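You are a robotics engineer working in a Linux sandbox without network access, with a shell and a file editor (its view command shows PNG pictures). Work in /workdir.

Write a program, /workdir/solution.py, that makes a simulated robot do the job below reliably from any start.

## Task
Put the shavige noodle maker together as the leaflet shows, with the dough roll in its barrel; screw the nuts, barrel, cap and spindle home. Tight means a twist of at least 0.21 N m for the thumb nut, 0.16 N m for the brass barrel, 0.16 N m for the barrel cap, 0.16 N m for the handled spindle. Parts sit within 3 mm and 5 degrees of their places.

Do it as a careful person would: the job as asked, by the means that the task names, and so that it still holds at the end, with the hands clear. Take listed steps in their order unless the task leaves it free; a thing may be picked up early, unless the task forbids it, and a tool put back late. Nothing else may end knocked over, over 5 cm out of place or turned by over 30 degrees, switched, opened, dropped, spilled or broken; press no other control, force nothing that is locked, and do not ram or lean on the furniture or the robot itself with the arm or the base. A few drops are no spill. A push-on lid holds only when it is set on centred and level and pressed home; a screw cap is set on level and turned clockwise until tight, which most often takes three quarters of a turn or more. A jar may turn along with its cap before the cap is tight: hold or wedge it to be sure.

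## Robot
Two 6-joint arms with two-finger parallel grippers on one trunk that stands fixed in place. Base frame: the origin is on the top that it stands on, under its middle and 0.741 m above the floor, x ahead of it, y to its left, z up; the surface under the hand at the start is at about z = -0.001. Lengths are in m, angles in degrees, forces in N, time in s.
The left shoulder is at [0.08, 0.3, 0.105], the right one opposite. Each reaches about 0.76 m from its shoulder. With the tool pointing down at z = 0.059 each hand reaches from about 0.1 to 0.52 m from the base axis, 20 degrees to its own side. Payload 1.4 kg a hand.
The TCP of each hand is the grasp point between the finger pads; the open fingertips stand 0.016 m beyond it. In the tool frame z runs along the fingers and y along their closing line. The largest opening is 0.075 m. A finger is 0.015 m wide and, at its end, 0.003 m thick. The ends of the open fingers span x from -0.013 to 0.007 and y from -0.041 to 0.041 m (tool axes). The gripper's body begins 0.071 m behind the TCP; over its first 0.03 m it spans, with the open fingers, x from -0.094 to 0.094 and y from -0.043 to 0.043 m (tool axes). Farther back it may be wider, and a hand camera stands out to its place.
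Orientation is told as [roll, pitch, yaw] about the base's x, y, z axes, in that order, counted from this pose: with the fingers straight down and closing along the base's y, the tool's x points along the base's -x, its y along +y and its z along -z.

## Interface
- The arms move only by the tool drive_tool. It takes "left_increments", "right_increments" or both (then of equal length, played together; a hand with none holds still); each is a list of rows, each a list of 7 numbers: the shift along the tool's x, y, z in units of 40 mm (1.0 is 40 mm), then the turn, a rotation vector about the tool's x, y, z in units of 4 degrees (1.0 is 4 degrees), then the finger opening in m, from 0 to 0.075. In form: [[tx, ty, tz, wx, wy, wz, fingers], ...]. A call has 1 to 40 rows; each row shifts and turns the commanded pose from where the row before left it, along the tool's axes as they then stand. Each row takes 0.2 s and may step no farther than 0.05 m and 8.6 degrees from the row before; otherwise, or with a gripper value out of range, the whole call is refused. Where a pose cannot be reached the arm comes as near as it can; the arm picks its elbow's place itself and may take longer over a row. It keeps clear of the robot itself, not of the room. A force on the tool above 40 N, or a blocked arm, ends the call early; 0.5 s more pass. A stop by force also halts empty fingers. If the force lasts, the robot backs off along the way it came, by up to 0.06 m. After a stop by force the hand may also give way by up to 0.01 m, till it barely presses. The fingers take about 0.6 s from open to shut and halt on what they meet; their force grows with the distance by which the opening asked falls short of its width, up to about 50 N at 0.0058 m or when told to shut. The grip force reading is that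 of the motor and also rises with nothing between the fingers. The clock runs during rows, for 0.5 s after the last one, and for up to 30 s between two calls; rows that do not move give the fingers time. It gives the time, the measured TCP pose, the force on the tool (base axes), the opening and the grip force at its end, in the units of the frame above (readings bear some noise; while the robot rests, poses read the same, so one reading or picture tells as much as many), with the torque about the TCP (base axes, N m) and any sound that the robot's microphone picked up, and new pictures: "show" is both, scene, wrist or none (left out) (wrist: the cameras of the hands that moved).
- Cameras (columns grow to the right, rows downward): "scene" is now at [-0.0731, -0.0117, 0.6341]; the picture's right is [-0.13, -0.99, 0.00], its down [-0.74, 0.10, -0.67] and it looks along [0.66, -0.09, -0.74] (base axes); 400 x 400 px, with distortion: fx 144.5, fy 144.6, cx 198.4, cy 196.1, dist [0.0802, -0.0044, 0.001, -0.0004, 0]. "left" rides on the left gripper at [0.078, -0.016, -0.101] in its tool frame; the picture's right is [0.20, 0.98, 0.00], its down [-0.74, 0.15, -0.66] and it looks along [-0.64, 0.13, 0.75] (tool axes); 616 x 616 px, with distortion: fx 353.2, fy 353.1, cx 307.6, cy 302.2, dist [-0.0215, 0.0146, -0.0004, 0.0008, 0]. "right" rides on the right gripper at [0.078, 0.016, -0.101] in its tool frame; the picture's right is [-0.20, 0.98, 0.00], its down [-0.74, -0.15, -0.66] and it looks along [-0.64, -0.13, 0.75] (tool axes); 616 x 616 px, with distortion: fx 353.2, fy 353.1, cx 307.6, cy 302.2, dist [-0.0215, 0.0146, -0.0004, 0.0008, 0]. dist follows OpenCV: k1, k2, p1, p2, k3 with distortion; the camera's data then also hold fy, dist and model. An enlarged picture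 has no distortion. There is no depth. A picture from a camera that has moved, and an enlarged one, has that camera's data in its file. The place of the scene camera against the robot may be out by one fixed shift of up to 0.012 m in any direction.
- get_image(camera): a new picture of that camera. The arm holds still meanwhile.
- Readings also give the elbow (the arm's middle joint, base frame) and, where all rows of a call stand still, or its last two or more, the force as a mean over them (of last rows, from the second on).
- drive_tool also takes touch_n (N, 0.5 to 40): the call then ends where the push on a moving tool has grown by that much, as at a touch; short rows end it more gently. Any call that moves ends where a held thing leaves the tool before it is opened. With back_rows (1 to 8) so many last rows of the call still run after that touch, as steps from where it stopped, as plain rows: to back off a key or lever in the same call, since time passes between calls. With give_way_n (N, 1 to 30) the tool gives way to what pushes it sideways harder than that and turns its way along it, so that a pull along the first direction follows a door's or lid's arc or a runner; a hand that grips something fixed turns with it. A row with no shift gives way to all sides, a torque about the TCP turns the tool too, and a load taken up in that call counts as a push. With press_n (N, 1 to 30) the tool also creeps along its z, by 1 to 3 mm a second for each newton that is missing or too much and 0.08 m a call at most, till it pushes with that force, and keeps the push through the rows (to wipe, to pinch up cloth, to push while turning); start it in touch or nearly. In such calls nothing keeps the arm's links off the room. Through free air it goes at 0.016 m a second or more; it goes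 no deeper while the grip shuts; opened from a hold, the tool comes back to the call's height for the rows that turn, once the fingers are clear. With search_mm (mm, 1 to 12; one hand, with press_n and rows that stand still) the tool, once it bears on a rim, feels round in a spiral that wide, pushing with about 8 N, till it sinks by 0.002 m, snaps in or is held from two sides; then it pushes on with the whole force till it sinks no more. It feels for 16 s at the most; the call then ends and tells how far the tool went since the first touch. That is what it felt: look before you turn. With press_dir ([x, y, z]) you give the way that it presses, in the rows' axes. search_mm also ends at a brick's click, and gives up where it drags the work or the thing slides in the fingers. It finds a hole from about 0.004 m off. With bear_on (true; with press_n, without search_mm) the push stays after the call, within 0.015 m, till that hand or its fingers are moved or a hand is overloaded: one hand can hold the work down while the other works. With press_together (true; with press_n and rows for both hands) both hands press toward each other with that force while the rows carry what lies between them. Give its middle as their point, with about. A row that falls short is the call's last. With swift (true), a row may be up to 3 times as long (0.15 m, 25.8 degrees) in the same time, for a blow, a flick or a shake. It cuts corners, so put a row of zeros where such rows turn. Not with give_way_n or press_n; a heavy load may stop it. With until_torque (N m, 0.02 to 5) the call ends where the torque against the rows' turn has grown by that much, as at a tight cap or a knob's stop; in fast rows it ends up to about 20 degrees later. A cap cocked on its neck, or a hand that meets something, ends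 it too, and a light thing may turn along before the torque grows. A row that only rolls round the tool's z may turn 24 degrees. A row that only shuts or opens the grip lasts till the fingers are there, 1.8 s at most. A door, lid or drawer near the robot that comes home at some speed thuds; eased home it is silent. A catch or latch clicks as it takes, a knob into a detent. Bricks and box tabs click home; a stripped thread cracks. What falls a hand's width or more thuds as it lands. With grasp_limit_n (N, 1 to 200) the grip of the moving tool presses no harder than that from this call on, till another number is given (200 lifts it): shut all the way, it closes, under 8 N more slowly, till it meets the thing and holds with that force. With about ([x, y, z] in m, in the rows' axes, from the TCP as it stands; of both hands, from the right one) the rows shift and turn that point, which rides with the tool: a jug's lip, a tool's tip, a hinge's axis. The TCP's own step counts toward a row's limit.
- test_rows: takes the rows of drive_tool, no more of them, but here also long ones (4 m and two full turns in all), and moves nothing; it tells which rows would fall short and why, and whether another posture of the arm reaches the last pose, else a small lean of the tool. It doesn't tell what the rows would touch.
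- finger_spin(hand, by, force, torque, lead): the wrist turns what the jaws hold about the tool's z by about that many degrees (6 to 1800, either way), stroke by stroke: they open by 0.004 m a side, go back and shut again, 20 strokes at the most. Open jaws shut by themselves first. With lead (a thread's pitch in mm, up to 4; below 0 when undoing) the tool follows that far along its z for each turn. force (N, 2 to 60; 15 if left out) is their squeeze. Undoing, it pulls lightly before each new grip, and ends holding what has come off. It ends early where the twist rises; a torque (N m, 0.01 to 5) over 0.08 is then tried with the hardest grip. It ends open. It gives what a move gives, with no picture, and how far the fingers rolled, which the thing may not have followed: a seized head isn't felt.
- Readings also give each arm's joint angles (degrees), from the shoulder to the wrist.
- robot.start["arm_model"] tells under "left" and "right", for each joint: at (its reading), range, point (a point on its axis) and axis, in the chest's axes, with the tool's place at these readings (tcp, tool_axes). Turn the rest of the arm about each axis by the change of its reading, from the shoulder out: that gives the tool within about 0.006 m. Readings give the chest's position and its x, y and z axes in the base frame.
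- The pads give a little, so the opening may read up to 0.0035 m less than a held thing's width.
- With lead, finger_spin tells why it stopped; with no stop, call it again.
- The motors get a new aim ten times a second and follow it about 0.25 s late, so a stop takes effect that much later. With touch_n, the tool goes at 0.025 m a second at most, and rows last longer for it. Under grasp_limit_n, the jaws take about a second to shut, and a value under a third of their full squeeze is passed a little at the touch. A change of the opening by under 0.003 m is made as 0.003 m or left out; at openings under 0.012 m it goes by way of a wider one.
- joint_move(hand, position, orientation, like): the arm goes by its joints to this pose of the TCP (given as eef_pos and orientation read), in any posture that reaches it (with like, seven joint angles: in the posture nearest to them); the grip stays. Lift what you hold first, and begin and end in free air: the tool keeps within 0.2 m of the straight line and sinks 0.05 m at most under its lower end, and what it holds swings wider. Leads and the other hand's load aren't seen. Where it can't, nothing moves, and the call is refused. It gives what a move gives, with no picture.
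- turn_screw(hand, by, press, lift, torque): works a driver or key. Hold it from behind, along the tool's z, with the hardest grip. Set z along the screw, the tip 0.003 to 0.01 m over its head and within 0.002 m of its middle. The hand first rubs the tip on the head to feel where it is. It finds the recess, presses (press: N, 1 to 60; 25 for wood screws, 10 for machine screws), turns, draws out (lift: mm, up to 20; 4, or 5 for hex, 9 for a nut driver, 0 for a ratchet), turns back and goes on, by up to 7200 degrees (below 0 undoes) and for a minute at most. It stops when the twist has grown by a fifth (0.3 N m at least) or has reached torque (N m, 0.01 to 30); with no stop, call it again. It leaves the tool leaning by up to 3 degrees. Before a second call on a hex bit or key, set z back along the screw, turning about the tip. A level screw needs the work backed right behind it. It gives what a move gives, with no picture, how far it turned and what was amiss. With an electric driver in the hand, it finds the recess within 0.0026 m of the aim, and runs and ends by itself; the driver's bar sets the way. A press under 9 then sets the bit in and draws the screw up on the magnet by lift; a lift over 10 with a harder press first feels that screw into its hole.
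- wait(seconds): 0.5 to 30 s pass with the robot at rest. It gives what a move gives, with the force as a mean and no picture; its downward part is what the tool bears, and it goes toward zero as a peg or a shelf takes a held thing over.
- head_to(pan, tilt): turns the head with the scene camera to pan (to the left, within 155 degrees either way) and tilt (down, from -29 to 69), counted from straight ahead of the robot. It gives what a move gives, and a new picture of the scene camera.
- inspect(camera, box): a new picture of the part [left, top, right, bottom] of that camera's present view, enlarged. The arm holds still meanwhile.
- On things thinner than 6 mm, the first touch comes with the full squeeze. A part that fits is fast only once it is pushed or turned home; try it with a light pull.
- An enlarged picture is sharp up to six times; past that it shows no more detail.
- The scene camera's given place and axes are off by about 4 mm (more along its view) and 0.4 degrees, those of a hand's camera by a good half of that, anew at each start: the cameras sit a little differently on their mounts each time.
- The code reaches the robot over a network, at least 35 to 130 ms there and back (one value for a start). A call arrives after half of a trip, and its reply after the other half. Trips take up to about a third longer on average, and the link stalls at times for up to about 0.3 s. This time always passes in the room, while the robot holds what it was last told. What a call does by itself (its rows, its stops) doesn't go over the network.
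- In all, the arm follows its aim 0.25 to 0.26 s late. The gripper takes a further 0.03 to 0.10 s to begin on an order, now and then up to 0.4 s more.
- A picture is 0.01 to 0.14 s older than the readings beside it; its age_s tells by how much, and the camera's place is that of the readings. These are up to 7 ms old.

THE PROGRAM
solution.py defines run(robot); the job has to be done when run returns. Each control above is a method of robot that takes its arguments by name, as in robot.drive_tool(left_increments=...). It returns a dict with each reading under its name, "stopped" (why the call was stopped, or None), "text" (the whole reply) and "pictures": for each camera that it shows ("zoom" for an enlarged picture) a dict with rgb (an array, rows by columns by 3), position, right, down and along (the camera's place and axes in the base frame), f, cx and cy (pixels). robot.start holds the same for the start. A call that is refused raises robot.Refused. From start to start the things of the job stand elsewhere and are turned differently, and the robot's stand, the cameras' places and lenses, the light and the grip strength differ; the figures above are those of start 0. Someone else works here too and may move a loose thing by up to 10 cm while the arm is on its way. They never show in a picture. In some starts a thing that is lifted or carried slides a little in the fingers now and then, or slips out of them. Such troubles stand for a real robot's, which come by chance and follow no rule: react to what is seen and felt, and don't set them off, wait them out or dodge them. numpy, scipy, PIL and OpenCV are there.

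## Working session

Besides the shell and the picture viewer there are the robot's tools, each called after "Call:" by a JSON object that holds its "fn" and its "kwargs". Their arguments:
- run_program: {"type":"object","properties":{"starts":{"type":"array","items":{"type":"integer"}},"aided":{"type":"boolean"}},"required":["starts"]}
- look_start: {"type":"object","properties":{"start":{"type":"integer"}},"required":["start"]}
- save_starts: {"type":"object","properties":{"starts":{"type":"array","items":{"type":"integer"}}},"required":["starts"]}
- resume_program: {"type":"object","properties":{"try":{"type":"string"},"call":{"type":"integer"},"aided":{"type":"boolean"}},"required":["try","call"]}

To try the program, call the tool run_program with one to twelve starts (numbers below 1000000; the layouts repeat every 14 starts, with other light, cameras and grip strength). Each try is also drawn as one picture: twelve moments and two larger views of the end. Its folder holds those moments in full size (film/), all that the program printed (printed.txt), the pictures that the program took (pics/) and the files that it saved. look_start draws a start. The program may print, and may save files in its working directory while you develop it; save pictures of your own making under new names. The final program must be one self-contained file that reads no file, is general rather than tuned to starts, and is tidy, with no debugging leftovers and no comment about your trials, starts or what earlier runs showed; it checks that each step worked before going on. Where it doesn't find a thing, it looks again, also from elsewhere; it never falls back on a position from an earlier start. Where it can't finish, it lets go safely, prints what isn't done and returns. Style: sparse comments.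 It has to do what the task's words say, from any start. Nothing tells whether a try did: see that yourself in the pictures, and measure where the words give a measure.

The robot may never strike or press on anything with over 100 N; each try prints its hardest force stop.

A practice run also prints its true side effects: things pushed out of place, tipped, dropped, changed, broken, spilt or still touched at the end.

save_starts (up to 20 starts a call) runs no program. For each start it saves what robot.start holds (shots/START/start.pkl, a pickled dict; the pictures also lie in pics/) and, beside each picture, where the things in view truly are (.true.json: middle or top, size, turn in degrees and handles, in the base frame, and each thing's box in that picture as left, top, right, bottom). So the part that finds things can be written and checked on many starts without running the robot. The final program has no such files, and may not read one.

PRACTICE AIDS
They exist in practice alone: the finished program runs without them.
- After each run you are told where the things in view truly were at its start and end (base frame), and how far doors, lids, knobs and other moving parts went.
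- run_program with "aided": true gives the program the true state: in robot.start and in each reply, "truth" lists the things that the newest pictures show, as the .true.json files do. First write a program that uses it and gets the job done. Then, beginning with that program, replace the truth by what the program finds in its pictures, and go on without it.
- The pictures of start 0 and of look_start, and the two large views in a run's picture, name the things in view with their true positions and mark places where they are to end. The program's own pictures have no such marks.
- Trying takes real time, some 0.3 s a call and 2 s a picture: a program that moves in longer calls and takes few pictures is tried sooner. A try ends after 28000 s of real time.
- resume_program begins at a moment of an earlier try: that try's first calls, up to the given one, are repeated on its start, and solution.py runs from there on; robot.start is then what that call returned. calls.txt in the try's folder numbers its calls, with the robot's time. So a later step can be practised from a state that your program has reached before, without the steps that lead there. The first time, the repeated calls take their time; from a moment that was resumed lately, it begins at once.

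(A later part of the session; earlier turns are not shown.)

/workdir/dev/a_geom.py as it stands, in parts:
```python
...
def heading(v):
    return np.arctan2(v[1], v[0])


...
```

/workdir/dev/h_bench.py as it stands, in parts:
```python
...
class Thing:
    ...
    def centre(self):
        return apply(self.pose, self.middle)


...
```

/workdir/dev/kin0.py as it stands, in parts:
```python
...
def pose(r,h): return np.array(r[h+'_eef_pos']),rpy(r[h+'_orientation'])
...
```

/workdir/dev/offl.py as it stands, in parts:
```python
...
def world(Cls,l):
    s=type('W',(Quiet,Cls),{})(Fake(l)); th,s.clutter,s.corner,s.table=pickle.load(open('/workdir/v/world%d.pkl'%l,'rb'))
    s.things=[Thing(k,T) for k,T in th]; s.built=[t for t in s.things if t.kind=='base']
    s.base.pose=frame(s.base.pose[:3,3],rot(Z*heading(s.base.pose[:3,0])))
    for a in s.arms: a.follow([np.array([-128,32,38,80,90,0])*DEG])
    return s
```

```bash
cd /workdir && cat dev/old_hands.py dev/exp1.py dev/devtools.py dev/aid.py dev/fake.py dev/offl.py; cat solution.py; cat /tmp/g.py; ls tools v | head -80
```

```text
from i_sight import *

# Height of the fingertips on the part and its width there (mm), and the squeeze (N).
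HOLDS = {"cup": (17, 62, 15), "leg": (30, 24, 25), "collar": (9.5, 49, 40), "nut": (4, 27, 25), "sieve": (6, 41, 20),
         "barrel": (30, 49, 40), "dough": (23, 38, 3.5), "piston": (15.5, 14, 20), "cap": (6, 58.6, 40),
         "spindle": (58, 20, 40)}
PAD = np.array([-1, 0, 8]) * MM
YAWS = np.arange(36) * 10 * DEG
LEVEL = (0.3, 0.3, 0)


def grasp(kind, yaw, lean):
    """Tool poses in the frame of a part."""
    axes = grip_axes(yaw, lean)
    drop = -(axes[..., 2, :] @ (FINGERS[1][0].corners[:4] - PAD).T).min(-1)
    return frame(np.multiply.outer(HOLDS[kind][0] * MM + drop, Z) - axes @ PAD, axes)


class Hands(Sight):
    """Picking things up and setting them down."""

    def stations(self, arm, kind, lean, poses, skip):
        """For each of YAWS, the least clearance of a hand that has a part at all of these poses."""
        hand = arm.hull.hand(min(HOLDS[kind][1] * MM + 0.012, OPEN))
        return np.min([self.clearance(arm, arm.chain.inverse(frame(p[:3, 3]) @ grasp(kind, YAWS, lean)), hand, skip)
                       for p in poses], 0)

    def check(self, arm, thing, shift, search):
        """Measure a thing on the table anew."""
        view = self.look(arm, around([thing], (3 * shift + 4) * MM))
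        prior = spread((shift, shift, 1.5), (2, 2, 4 if thing.kind in ("collar", "spindle") else 0))
        fit = self.match([thing], view, prior, search)
        self.debug("check", view, [thing], fit)
        if fit.score < 0.3:
            raise Trouble("the %s is not where it was" % thing.kind)
        thing.pose = fit.pose

    def pick(self, arm, thing, hold):
        _, width, force = HOLDS[thing.kind]
        arm.opening = min(width * MM + 0.02, OPEN)
        self.travel(arm, arm.chain.inverse(shifted(thing.pose @ hold, 0.06 * Z)))
        self.check(arm, thing, 6, True)
        arm.straight(thing.pose @ hold, pace=0.4)
        self.log("at grasp", gap(arm.tool, thing.pose @ hold) / TWIST)
        self.check(arm, thing, 2, True)
        for _ in range(3):
            miss = gap(arm.tool, thing.pose @ hold)
            self.log("miss", miss / TWIST)
            if norm(miss[:3]) < 1.5 * MM:
                break
            arm.nudge(arm.tool, miss, np.r_[[MM] * 3, [1.5 * DEG] * 3])
        arm.shut(force)
        self.log("shut", arm.width / MM, arm.squeeze)
        thing.grip, arm.load = inv(arm.tool) @ thing.pose, thing
        if thing.kind == "dough":
            line = thing.grip[1, :3]
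            thing.solids = [Group(SHAPES["dough"], frame(R=np.eye(3) - np.outer(line, line) * (0.953 - arm.width / 0.038)))]
        arm.doubt += (0.3 * DEG) ** 2
        arm.straight(shifted(arm.tool, 0.06 * Z), pace=0.5)
        self.log("lifted", arm.width / MM, arm.squeeze, arm.force, arm.bias / DEG)

    def compare(self, arm, targets, shift):
        """Measure the held part and the things it is to meet in one picture."""
        part = arm.load
        part.pose = arm.tool @ part.grip
        view = self.look(arm, around([part] + targets, (3 * shift + 3) * MM))
        part.pose = arm.tool @ part.grip
        fit = self.match([part], view, spread(shift, (2, 2, 2 if part.kind in ("collar", "spindle") else 0)), shift > 1)
        if fit.score < 0.55:
            pad = apply(arm.tool, PAD)
            guesses = [turned(part.pose, pad, arm.tool[:3, 1] * tilt * DEG) @ frame(R=rot(Z * spin * DEG))
                       for tilt in (0, -5, 5) for spin in (range(-12, 13, 3) if part.kind == "collar" else (0,))]
            fit = max(fit, self.match([part], view, spread(4, 3), True, guesses), key=lambda f: f.score)
        self.debug("held", view, [part], fit)
        part.pose, part.grip = fit.pose, inv(arm.tool) @ fit.pose
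        fit = self.match(targets, view, spread(shift, (0.3, 0.3, 0.5)), shift > 1)
        self.debug("target", view, targets, fit)
        self.shift(targets + [t for t in self.built if t not in targets], fit.pose)

    def miss(self, arm, goal):
        part = arm.load
        part.pose = arm.tool @ part.grip
        miss = gap(part.pose, goal)
        if part.kind != "collar":
            miss[3:] = swing(part.pose[:3, 2], goal[:3, 2])
        return miss

    def align(self, arm, targets, place):
        """Bring the held part to a place given in the frame of the first target."""
        part = arm.load
        tolerance = np.r_[0.45 * MM, 0.45 * MM, 1.5 * MM, 1.2 * DEG, 1.2 * DEG, (0.45 if part.kind == "collar" else 20) * DEG]
        for attempt in range(10):
            self.compare(arm, targets, 1)
            miss = self.miss(arm, targets[0].pose @ place)
            self.log("align", miss / TWIST)
            if norm(miss / tolerance) < 1.6 + 0.1 * attempt:
                return
            arm.nudge(part.pose, miss, tolerance)

    def bring(self, arm, goal, pace=0.4, free=True):
        twist = self.miss(arm, goal)
        return arm.straight(nudged(arm.load.pose, twist) @ inv(arm.load.grip), pace, free)

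    def release(self, arm):
        part, arm.load = arm.load, None
        part.pose, part.solids = arm.tool @ part.grip, SHAPES[part.kind]
        arm.open(arm.width + 0.014)
        arm.doubt += (0.3 * DEG) ** 2
from old_hands import *
from devtools import *
from aid import KIND
class Exp(Hands, Debug):
    def truth(self):
        seen={}
        for a,y in zip(self.arms,(1,-1)):
            T=frame([0.1,0.6*y,0.3],grip_axes(80*y*DEG,40*DEG)); a.follow([a.chain.inverse(frame([0.36,.3*y,.25],grip_axes(0.,30*DEG))),a.chain.inverse(T)])
        seen={0:dict(name='press base',centre=[.322,-.337],foot_top_z=[-.002],yaw=-92),1:dict(name='spindle holder',centre=[.439,-.654],foot_top_z=[-.002],yaw=-92)}
        for t in self.robot.start['truth']: seen[(t['name'],tuple(t['centre']))]=t
        for t in seen.values():
            if t['name'] in KIND:
                th=Thing(KIND[t['name']],frame([*t['centre'][:2],t['foot_top_z'][0]],rot(Z*(t['yaw']+90)*DEG)))
                if any(o.kind==th.kind and norm(o.centre-th.centre)<.01 for o in self.things): continue
                self.things.append(th)
                if th.kind=='base': self.built.append(th)
        self.table=self.base.pose[2,3]
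        self.sight_base(None,spread(8,1))
        for th in self.things:
            if th.kind in('collar',):
                v=self.look(None,around([th],.04)); f=self.match([th],v,spread((12,12,1),(0,0,8)),True,[th.pose@frame(R=rot(Z*a*DEG)) for a in range(0,180,10)]); self.debug('init',v,[th],f); th.pose=f.pose
    def choose(self,arm,thing,poses,screw=False,leans=range(-10,50,10)):
        best=None; hand=arm.hull.hand(min(HOLDS[thing.kind][1]*MM+.02,OPEN))
        for lean in np.array(leans)*DEG:
            G=grasp(thing.kind,YAWS,lean); P=thing.pose@G
            c=np.minimum(self.clearance(arm,arm.chain.inverse(P),hand,[thing],.01),self.clearance(arm,arm.chain.inverse(shifted(P,.06*Z)),hand,[thing]))
            c=np.minimum(c,.012)/MM-abs(arm.chain.inverse(P)[:,5])
            st=self.stations(arm,thing.kind,lean,poses,[thing]); qg=arm.chain.inverse(frame(poses[-1][:3,3])@G)
            s=np.minimum(st,.008)/MM+np.minimum(arm.chain.margin(qg)/DEG,6)-abs(qg[:,5]); s=np.nan_to_num(s,nan=-999)
            for i in range(36):
                if thing.kind=='spindle' and i%18: continue
                for j in range(36):
                    if thing.kind=='collar' and abs(wrap(YAWS[j]-YAWS[i]-heading(poses[0][:3,0]),120*DEG))>5*DEG: continue
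                    v=np.nan_to_num(c[i],nan=-999)+s[j]-abs(lean)/DEG/8+(screw*(st>.002).sum()/3)
                    if best is None or v>best[0]: best=(v,lean,i,j,c[i],st)
        self.log('choose',thing.kind,best[1]/DEG,best[2:5],np.round(best[5]/MM).clip(-9).astype(int))
        return best[1],YAWS[best[2]],YAWS[best[3]]
    def fetch(self,arm,kind,targets,seat,mouth,**k):
        thing=next(t for t in self.things if t.kind==kind and t not in self.built)
        at=lambda z: targets[0].pose@shifted(seat,Z*z*MM)
        lean,a,b=self.choose(arm,thing,[at(0),at(mouth+15)],**k)
        self.pick(arm,thing,grasp(kind,a,lean)); self.lean=lean
        yaw=b-a-heading(at(0)[:3,0])
        if kind=='collar': yaw-=wrap(yaw,120*DEG)
        seat=seat@frame(R=rot(Z*yaw)); self.seat=seat; self.targets=targets
        self.travel(arm,arm.chain.inverse(at(max(mouth+15,95*(kind=='cup')))@inv(thing.grip)))
        self.compare(arm,targets,2.5); self.bring(arm,at(mouth+4))
        self.align(arm,targets,shifted(seat,Z*(mouth+3)*MM))
        return thing,at
    def lower(self,arm,at,zs):
        for z in zs:
            self.bring(arm,at(z),pace=.25,free=False); self.log('lower',z,self.miss(arm,at(0))/U*-1,arm.force,arm.torque)
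    def enter(self,arm,at,depth):
        tol=np.r_[.4*MM,.4*MM,MM,2.5*DEG,2.5*DEG,2*DEG]
        m=self.miss(arm,at(0)); m[2]=-depth*MM; m[3:]=0
        arm.nudge(arm.load.pose,m,tol); self.log('enter',self.miss(arm,at(0))/U*-1,arm.force,arm.torque)
    def leave(self,arm,thing):
        if arm.load: self.release(arm)
        if thing not in self.built: self.built.append(thing)
        v=self.look(arm,around([thing],.015)); f=self.match([thing],v,spread((1,1,4),(1,1,1)),True); self.debug('placed',v,[thing],f); thing.pose=f.pose
        self.robot.get_image(camera=arm.side)
        self.log('placed',thing.kind,gap(np.eye(4),inv(self.base.pose)@thing.pose)/U,[(t['centre'],t['foot_top_z'],t['tilt']) for t in self.robot.truth if KIND.get(t['name']) in (thing.kind,'base')])
        T=shifted(arm.tool,.045*Z)
        while arm.chain.margin(arm.chain.inverse(T)-arm.offsets)<2*DEG: T=turned(T,T[:3,3],-DEG*np.cross(Z,unit(T[:3,3]-arm.chain.points[0])))
        arm.straight(T,pace=.5)
    def tell(self,arm,*kinds):
        self.robot.get_image(camera=arm.side)
        self.log('  TRUTH',[(KIND[t['name']],t['centre'],t['foot_top_z'],t['yaw'],t['tilt']) for t in self.robot.truth if KIND.get(t['name']) in kinds and norm(np.array(t['centre'][:2])-self.base.pose[:2,3])<.1])
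    def arc(self,arm,kind,lean,pose,skip):
        st=self.stations(arm,kind,lean,[pose],skip)
        q=arm.chain.inverse(frame(pose[:3,3])@grasp(kind,YAWS,lean)); ok=(st>.001)&(arm.chain.margin(q-arm.offsets)>4*DEG)
        runs=[(next(n for n in range(37) if n==36 or not ok[(i+n)%36]),i) for i in range(36)]
        n,i=max(runs); return YAWS[i],YAWS[i]+(n-1)*10*DEG
    def sweep(self,arm,kind,lean,p,a,b,dz=0,**k):
        n=int(abs(b-a)/(5*DEG))+2; s=np.linspace(0,1,n)[1:]
        return arm.follow(arm.chain.inverse(frame(p+np.outer(s,Z*dz))@grasp(kind,a+s*(b-a),lean)),**k)
    def state(self,arm,tag,p):
        T=arm.tool; P=apply(T,PAD); tq=arm.torque+np.cross(T[:3,3]-p,arm.force)
        self.log(tag,'yaw',heading(np.cross(T[:3,1],Z))/DEG,'pad',(P-p)/MM,'w',arm.width/MM,arm.squeeze,'F',arm.force,'T',tq)
    def wind(self,arm,kind,z,pitch,strokes,F,torque=.2,pace=dict(pace=2.5,swift=True),gapw=.016):
        th=arm.load; p=(self.base.pose@self.seat)[:3,3]; e=self
        lo,hi=e.arc(arm,kind,e.lean,frame(p+Z*z),[th]); e.log('arc',lo/DEG,hi/DEG)
        now=lambda: lo-20*DEG+(heading(np.cross(arm.tool[:3,1],Z))-lo+20*DEG)%(2*np.pi)
        def back(): arm.open(HOLDS[kind][1]*MM+gapw); e.sweep(arm,kind,e.lean,p+Z*z,now(),hi,pace=3,swift=True); e.tell(arm,kind,'base')
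        for k in range(strokes):
            yaw=now()
            st=e.sweep(arm,kind,e.lean,p+Z*z,yaw,lo,-(yaw-lo)/(2*np.pi)*pitch,free=False,until_torque=torque,**pace); e.state(arm,'turn',p+Z*z)
            z-=(yaw-now())/(2*np.pi)*pitch; e.log('z',z/MM,st)
            if st: break
            back(); arm.shut(F)
        e.z=z; e.lohi=lo,hi
    def probe(self,arm,kind,forces,n=6,gapw=.016):
        e=self; z=e.z; lo,hi=e.lohi; p=(self.base.pose@self.seat)[:3,3]; mid=(lo+hi)/2
        now=lambda: lo-20*DEG+(heading(np.cross(arm.tool[:3,1],Z))-lo+20*DEG)%(2*np.pi)
        for F in forces:
            arm.open(HOLDS[kind][1]*MM+gapw); e.sweep(arm,kind,e.lean,p+Z*z,now(),mid,pace=3,swift=True);  e.tell(arm,kind,'base'); arm.shut(F)
            for k in range(n):
                q=arm.chain.inverse(frame(p+Z*z)@grasp(kind,mid-(k+1)*4*DEG,e.lean)); arm.follow([q],free=False); e.state(arm,'step',p+Z*z)
        e.tell(arm,kind,'base')
import os, time, pickle
from d_vision import *
np.set_printoptions(precision=2, suppress=True, linewidth=200)
U = np.r_[[MM] * 3, [DEG] * 3]


class Rec:
    """robot wrapper: counts calls, logs (pictures as png refs are in pics/)"""
    def __init__(s, robot):
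        s.r = robot; s.start = robot.start; s.Refused = robot.Refused; s.n = 0; s.t = 0; s.truth = []; s.real = 0; s.last = robot.start
        s.f = open('calls.log', 'w')
    def __getattr__(s, n):
        if n.startswith('__'): raise AttributeError(n)
        def f(**k):
            s.n += 1; t = time.time()
            r = getattr(s.r, n)(**k); s.real += time.time() - t
            s.t = r.get('time', s.t); s.truth = r.get('truth') or s.truth; s.last = r
            extra = [l for l in r['text'].split('\n') if not l.startswith(('time', 'left_', 'right_', 'chest', 'head', 'left joints', 'right joints', 'truth'))]
            print(s.n, s.t, n, {a: (len(b) if a.endswith('increments') else b) for a, b in k.items()}, r.get('stopped'), ' | '.join(extra)[:300], file=s.f, flush=True)
            return r
        return f


def overlay(view, bodies, sz=420, gamma=.7):
    ls = [Outline(s, T, view, 7) for s, T in bodies]; px = np.vstack([l.pixels for l in ls] + [np.zeros((0, 2))])
    H, W = view.rgb.shape[:2]; s = sz / max(W, H)
    im = cv2.resize((255 * (view.rgb / 255.) ** gamma).astype(np.uint8), None, fx=s, fy=s, interpolation=cv2.INTER_AREA)
    for l, c in zip(ls, [(255, 0, 0), (0, 255, 0), (0, 255, 255), (255, 0, 255)] * 20):
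        for u in (l.pixels + .5) * s - .5: cv2.circle(im, tuple(np.round(u * 16).astype(int)), 9, c, -1, cv2.LINE_AA, 4)
    return im


class Debug:
    def log(self, *a):
        with open('log.txt', 'a') as f:
            print('%d %.0fs' % (self.robot.n, self.robot.t), *[round(float(x), 2) if isinstance(x, (float, np.floating)) else x for x in a], file=f)
    def debug(self, tag, view, things, fit):
        os.makedirs('dbg', exist_ok=True)
        first = things[0]; rel = [(t.kind, inv(first.pose) @ t.pose) for t in things]
        others = [(t.kind, t.pose) for t in self.things if t not in things and norm(t.pose[:3, 3] - first.pose[:3, 3]) < .2]
        name = 'dbg/%04d_%s_%s' % (self.robot.n, tag, first.kind)
        self.log('  ', tag, first.kind, 'score %.2f seen %.2f' % (fit.score, fit.seen), gap(first.pose, fit.pose) / U)
        pickle.dump(dict(jpg=cv2.imencode('.jpg', view.rgb, [cv2.IMWRITE_JPEG_QUALITY, 97, cv2.IMWRITE_JPEG_SAMPLING_FACTOR, cv2.IMWRITE_JPEG_SAMPLING_FACTOR_444])[1], f=view.f, centre=view.centre, pose=view.pose,
                         screens=[T for _, T in view.screens], rel=rel, others=others, guess=first.pose, fit=fit.pose, score=fit.score, truth=self.robot.truth), open(name + '.pkl', 'wb'))
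    def save(self, name):
        r = self.robot; self.log('SAVE', name)
        for o in [self] + self.arms: o.robot = None
        self.calls = r.n
        pickle.dump(self.__dict__, open('state_%s.pkl' % name, 'wb'))
        for o in [self] + self.arms: o.robot = r
    def restore(self, robot, path):
        self.__dict__.update(pickle.load(open(path, 'rb'))); robot.n = self.calls
        for o in [self] + self.arms: o.robot = robot
        for t in self.things: t.__dict__.update({k: v for k, v in type(t)(t.kind, t.pose).__dict__.items() if k in ('solids', 'skin', 'middle', 'reach') or k not in t.__dict__})
    def debug_plan(self, plan):
        os.makedirs('dbg', exist_ok=True); im = plan.rgb.copy()
        for t in self.things:
            for u in Outline(t.solids, t.pose, plan, 4).pixels.round().astype(int): im[u[1], u[0]] = (255, 0, 0)
        r, c = np.nonzero(plan.valid[::8, ::8]); cv2.imwrite('dbg/%04d_plan.jpg' % self.robot.n, im[r.min() * 8:r.max() * 8, c.min() * 8:c.max() * 8, ::-1])
        pickle.dump((cv2.imencode('.jpg', plan.rgb, [cv2.IMWRITE_JPEG_QUALITY, 97, cv2.IMWRITE_JPEG_SAMPLING_FACTOR, cv2.IMWRITE_JPEG_SAMPLING_FACTOR_444])[1], plan.f, plan.table, plan.pose, np.packbits(plan.valid), [(t.kind, t.pose) for t in self.things]), open('dbg/%04d.plan' % self.robot.n, 'wb'))
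from i_sight import *
KIND={'press base':'base','steel catch cup':'cup','teak leg':'leg','three-armed collar':'collar','thumb nut':'nut','noodle sieve':'sieve','brass barrel':'barrel','steamed dough roll':'dough','teak piston':'piston','barrel cap':'cap','handled spindle':'spindle','spindle holder':'holder'}
def all_truth(layout):
    import json,glob
    out={}
    for f in glob.glob('/workdir/shots/%d/pics/*.true.json'%layout):
        for t in json.load(open(f))['things']: out[(t['name'],tuple(t['centre']))]=t
    return list(out.values())
"""Offline stand-in: kinematic robot without pictures."""
from i_sight import *
import pickle
class Fake:
    class Refused(Exception): pass
    def __init__(s,layout):
        s.start=pickle.load(open('/workdir/shots/%d/start.pkl'%layout,'rb')); s.state={k:v for k,v in s.start.items() if k.startswith(('left_','right_'))}; s.n=0; s.t=0; s.truth=[]
    def drive_tool(s,**k):
        s.n+=1
        for side in ('left','right'):
            rows=k.get(side+'_increments')
            if not rows: continue
            T=frame(s.state[side+'_eef_pos'],Rotation.from_euler('xyz',s.state[side+'_orientation'],degrees=True).as_matrix()@DOWN)
            m=3 if k.get('swift') else 1
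            for r in np.array(rows):
                assert norm(r[:3])*.04<=.05*m and norm(r[3:6])*4<=8.6*m and 0<=r[6]<=.075
                T=T@frame(r[:3]*.04,rot(r[3:6]*4*DEG))
            s.t+=.2*len(rows)+.6
            s.state[side+'_eef_pos']=T[:3,3]; s.state[side+'_orientation']=Rotation.from_matrix(T[:3,:3]@DOWN).as_euler('xyz',degrees=True); s.state[side+'_width']=r[6]
        return dict(s.state,stopped=None,text='')
import importlib, glob, os
globals().update(vars(importlib.import_module(sorted(os.path.basename(f)[:-3] for f in glob.glob('/workdir/dev/?_*.py'))[-1])))
from devtools import *
from fake import Fake
from aid import KIND, all_truth
def plan(l):
    d=glob.glob('/workdir/runs/03[01]_start%d'%l)[0]; f,c,p,v=pickle.load(open(d+'/over.pkl','rb')); P=Plan(p[:3,3],-.004); P.rgb=cv2.imread(d+'/over.png')[...,::-1].copy()
    P.valid=np.unpackbits(v).reshape(800,2000)>0
    return P.finish()
class Quiet:
    def log(s,*a): pass
    debug=debug_plan=save=log
def world(Cls,l):
    s=type('W',(Quiet,Cls),{})(Fake(l)); th,s.clutter,s.corner,s.table=pickle.load(open('/workdir/v/world%d.pkl'%l,'rb'))
    s.things=[Thing(k,T) for k,T in th]; s.built=[t for t in s.things if t.kind=='base']
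    s.base.pose=frame(s.base.pose[:3,3],rot(Z*heading(s.base.pose[:3,0])))
    for a in s.arms: a.follow([np.array([-128,32,38,80,90,0])*DEG])
    return s
import sys; sys.path.insert(0,'/workdir/dev')
from j_survey import *
from devtools import *
class E(Survey,Debug): pass
def run(robot):
    t=time.time(); e=E(Rec(robot))
    for a in e.arms: a.follow([a.chain.inverse(frame(a.chain.points[0]*(1,1,0)+(0.32,0,0.27),grip_axes(0,35*DEG)))])
    v=e.overview(); cv2.imwrite('over.png',v.rgb[...,::-1]); pickle.dump((v.f,v.centre,v.pose,np.packbits(v.valid)),open('over.pkl','wb')); e.save('over')
    e.log(time.time()-t,time.process_time())
import sys; sys.path.insert(0,'/workdir/dev')
from offl import *
cv2.setNumThreads(1)
class S(Quiet,Survey): pass
for l in map(int,sys.argv[1:]):
    s=S(Fake(l)); s.plan=plan(l); s.take_stock(s.plan,False); t=time.time(); s.map_clutter()
    print(l,'missing',s.missing(LOOKS),'table %.1f'%(s.table/MM),'%.1fs'%(time.time()-t), 'room',[(t.kind,round(r/MM)) for t in s.things[2:] if (r:=s.room(np.insert(apply(t.pose,t.skin),3,0,1)[None],s.things)[0])<.012])
    pickle.dump(([(t.kind,t.pose) for t in s.things],s.clutter,s.corner,s.table),open('/workdir/v/world%d.pkl'%l,'wb'))
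    h=((s.clutter<0)*np.arange(1,41)).max(2); h=cv2.resize(np.uint8(h),(2000,800),interpolation=0)
    im=s.plan.rgb[...,::-1].copy(); im[...,2]=np.where(h>0,np.clip(120+h*4.,0,255),im[...,2]); cv2.imwrite('/tmp/cl%d.png'%l,cv2.resize(im[:,:1750],None,fx=.3,fy=.3,interpolation=3))
tools:
ed.py
errfit.py
errfit2.py
lm.py
mont.py
show.py

v:
a.png
b.png
world0.pkl
world1.pkl
world10.pkl
world11.pkl
world12.pkl
world13.pkl
world2.pkl
world3.pkl
world4.pkl
world5.pkl
world6.pkl
world7.pkl
world8.pkl
world9.pkl
```

View /workdir/start0/pics/000_scene.png

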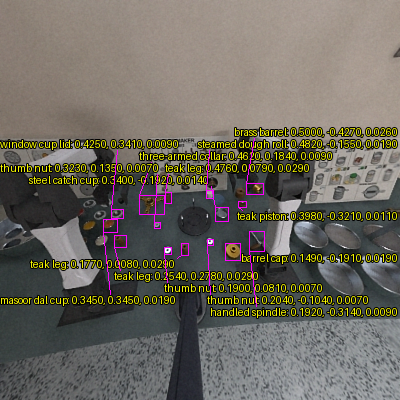

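```bash
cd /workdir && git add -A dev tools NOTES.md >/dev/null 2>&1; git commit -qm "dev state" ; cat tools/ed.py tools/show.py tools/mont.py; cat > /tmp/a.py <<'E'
import sys; sys.path.insert(0,'/workdir/dev')
from offl import *
for l in range(14):
    s=world(Survey,l)
    print(l,' '.join('%s(%d,%d%s)'%(t.kind[:4],*(t.centre[:2]/MM),'' if t.pose[2,2]>.9 else ',L%d'%(heading(t.pose[:3,2])/DEG)) for t in s.things[2:]))
E
python /tmp/a.py; python tools/mont.py v/a.png 2 900 runs/030_start0/over.png runs/030_start4/over.png runs/031_start10/over.png runs/031_start11/over.png
```

```text
def sub(f,a,b):
    f='/workdir/dev/'+f; s=open(f).read(); assert a in s,(f,a); open(f,'w').write(s.replace(a,b))
def between(f,a,b,new):
    f='/workdir/dev/'+f; s=open(f).read(); i=s.index(a); j=s.index(b,i+1) if b else len(s); open(f,'w').write(s[:i]+new+s[j:])
# show.py run cols size pattern... : overlays of debug fits -> v/a.png
import sys,glob,pickle,os; sys.path.insert(0,'/workdir/dev'); sys.path.insert(0,'/workdir/tools')
from f_body import *
from devtools import overlay, U
from lm import mont
def get(f):
    d=pickle.load(open(f,'rb')); sc=[(s,T) for s,T in zip([FINGERS[-1],FINGERS[1],PALM]*2,d['screens'])]
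    v=View(cv2.imdecode(d['jpg'],1),d['f'],d['centre'],d['pose'],sc+[(SHAPES[k],T) for k,T in d['others']])
    return d,v,[Group(SHAPES[k],T) for k,T in d['rel']]
if __name__=='__main__':
    raw='raw' in sys.argv; fs=[f for p in sys.argv[4:] for f in sorted(glob.glob(f'/workdir/runs/{sys.argv[1]}/dbg/*{p}*.pkl'))]; ims=[]
    fs=fs[:int(os.environ.get('N',24))]
    for f in fs:
        d,v,s=get(f); ims.append(overlay(v,[] if raw else [(s,d['fit'])],int(sys.argv[3])))
    mont(ims,int(sys.argv[2]),int(sys.argv[3]),[f.split('/')[-3][9:]+' '+os.path.basename(f)[:-4] for f in fs])
import sys
from PIL import Image, ImageDraw
out=sys.argv[1]; cols=int(sys.argv[2]); sz=int(sys.argv[3]); fs=sys.argv[4:]
ims=[Image.open(f).convert('RGB') for f in fs]
ims=[i.resize((sz,int(sz*i.height/i.width)),Image.LANCZOS) for i in ims]
h=max(i.height for i in ims)
rows=(len(ims)+cols-1)//cols
M=Image.new('RGB',(cols*sz,rows*h))
for k,i in enumerate(ims):
    ImageDraw.Draw(i).text((3,3),'/'.join(fs[k].split('/')[-3:]).replace('/pics','').replace('.png',''),fill=(255,255,0))
    M.paste(i,((k%cols)*sz,(k//cols)*h))
M.save(out)
0 base(328,-45) sauc(451,-192) coll(479,185) barr(499,-423,L-150) cap(149,-187) hold(466,-327) spin(190,-308,L-165) leg(177,12) leg(254,282) leg(475,82) pist(396,-316) cup(340,-187) doug(484,-151) siev(322,-446) nut(190,85) nut(204,-99) nut(322,138)
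1 base(351,-304) sauc(487,-441) coll(402,-117) barr(304,-562,L155) cap(609,-610) hold(522,-571) spin(460,-578,L102) leg(464,-1) leg(186,-98) leg(96,46) pist(504,-656) cup(248,-682) doug(456,-486) nut(229,-35) nut(186,-224) nut(290,13)
2 base(302,-255) sauc(410,-427) coll(438,3) barr(332,-120,L-175) cap(347,-665) hold(426,-542) spin(499,-626,L82) leg(229,-118) leg(166,-121) leg(459,-178) pist(208,-456) cup(301,-406) doug(213,-544) siev(69,-451) nut(182,-201) nut(227,67) nut(120,-190)
3 base(282,-96) sauc(392,-260) coll(407,144) barr(192,-295,L107) cap(445,-492) hold(403,-386) spin(408,-352) leg(242,156) leg(345,26) leg(269,79) pist(101,-98) cup(292,-293) doug(439,-238) siev(301,-416) nut(150,-37) nut(149,188) nut(185,104)
4 base(337,-250) sauc(396,-396) coll(380,-5) barr(167,-405,L-57) cap(445,-635) hold(627,-468) spin(634,-473) leg(221,73) leg(19,-114) leg(133,104) pist(643,-590) cup(172,-519) doug(362,-433) siev(268,-466) nut(105,-106) nut(155,-172) nut(171,-48)
5 base(296,-339) sauc(418,-504) coll(375,-124) barr(331,-619,L-22) cap(64,-521) hold(443,-619) spin(553,-652,L-156) leg(426,-237) leg(388,-6) leg(100,-95) pist(141,-649) cup(248,-512) doug(417,-698) siev(163,-239) nut(206,-70) nut(172,-382) nut(513,-94)
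6 base(303,-41) sauc(424,-206) coll(352,203) barr(304,-209,L12) cap(360,-336) hold(461,-313) spin(451,-273,L176) leg(144,68) leg(203,164) leg(249,197) pist(190,-320) cup(188,-224) doug(365,-407) siev(127,-64) nut(87,182) nut(136,119) nut(443,59)
7 base(331,-28) sauc(459,-187) coll(376,179) barr(285,-166) cap(274,-252) hold(504,-302) spin(495,-357,L-176) leg(160,26) leg(201,-118) leg(234,161) pist(164,-375) cup(142,-104) doug(478,-51) siev(374,-267) nut(197,102) nut(133,251) nut(55,129)
8 base(342,-75) sauc(470,-232) coll(435,182) barr(380,-210,L-1) cap(66,-168) hold(502,-346) spin(495,-269,L13) leg(166,-38) leg(143,264) leg(429,53) pist(300,-332) cup(245,-219) doug(462,-421) siev(216,-437) nut(157,-137) nut(175,81) nut(273,67)
9 base(315,-89) sauc(424,-261) coll(442,139) barr(209,-431,L-101) cap(333,-442) hold(440,-377) spin(431,-412,L-167) leg(212,185) leg(150,62) leg(320,151) pist(556,-373) cup(152,-188) doug(243,-252) siev(163,-335) nut(145,111) nut(264,61) nut(157,-18)
10 base(326,-332) sauc(448,-496) coll(424,-145) barr(326,-470) cap(296,-576) hold(442,-646) spin(409,-639) leg(424,-14) leg(247,-61) leg(226,-186) pist(164,-642) cup(62,-572) doug(449,-305) siev(215,-521) nut(255,-10) nut(172,-96) nut(159,-441)
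11 base(327,-237) sauc(451,-398) coll(362,-7) barr(368,-404,L-34) cap(379,-522) hold(479,-512) spin(584,-529,L57) leg(283,101) leg(132,-20) leg(448,-307) cup(175,-487) doug(458,-168) siev(231,-573) nut(153,-150) nut(213,-87) nut(174,75)
12 base(319,-142) sauc(445,-304) coll(441,50) barr(459,-535,L147) cap(385,-418) hold(540,-426) spin(577,-420) leg(307,87) leg(247,170) leg(171,-137) pist(475,-220) cup(147,-423) doug(238,-421) siev(244,-279) nut(93,-35) nut(228,31) nut(174,43)
13 base(340,-18) sauc(493,-182) coll(420,181) barr(154,-94,L-21) cap(465,-384) hold(507,-284) spin(616,-299,L-6) leg(390,-204) leg(331,181) leg(181,394) pist(283,-273) cup(301,-183) doug(494,-182) siev(194,-248) nut(185,97) nut(168,223) nut(378,307)bash: git: command not found
```

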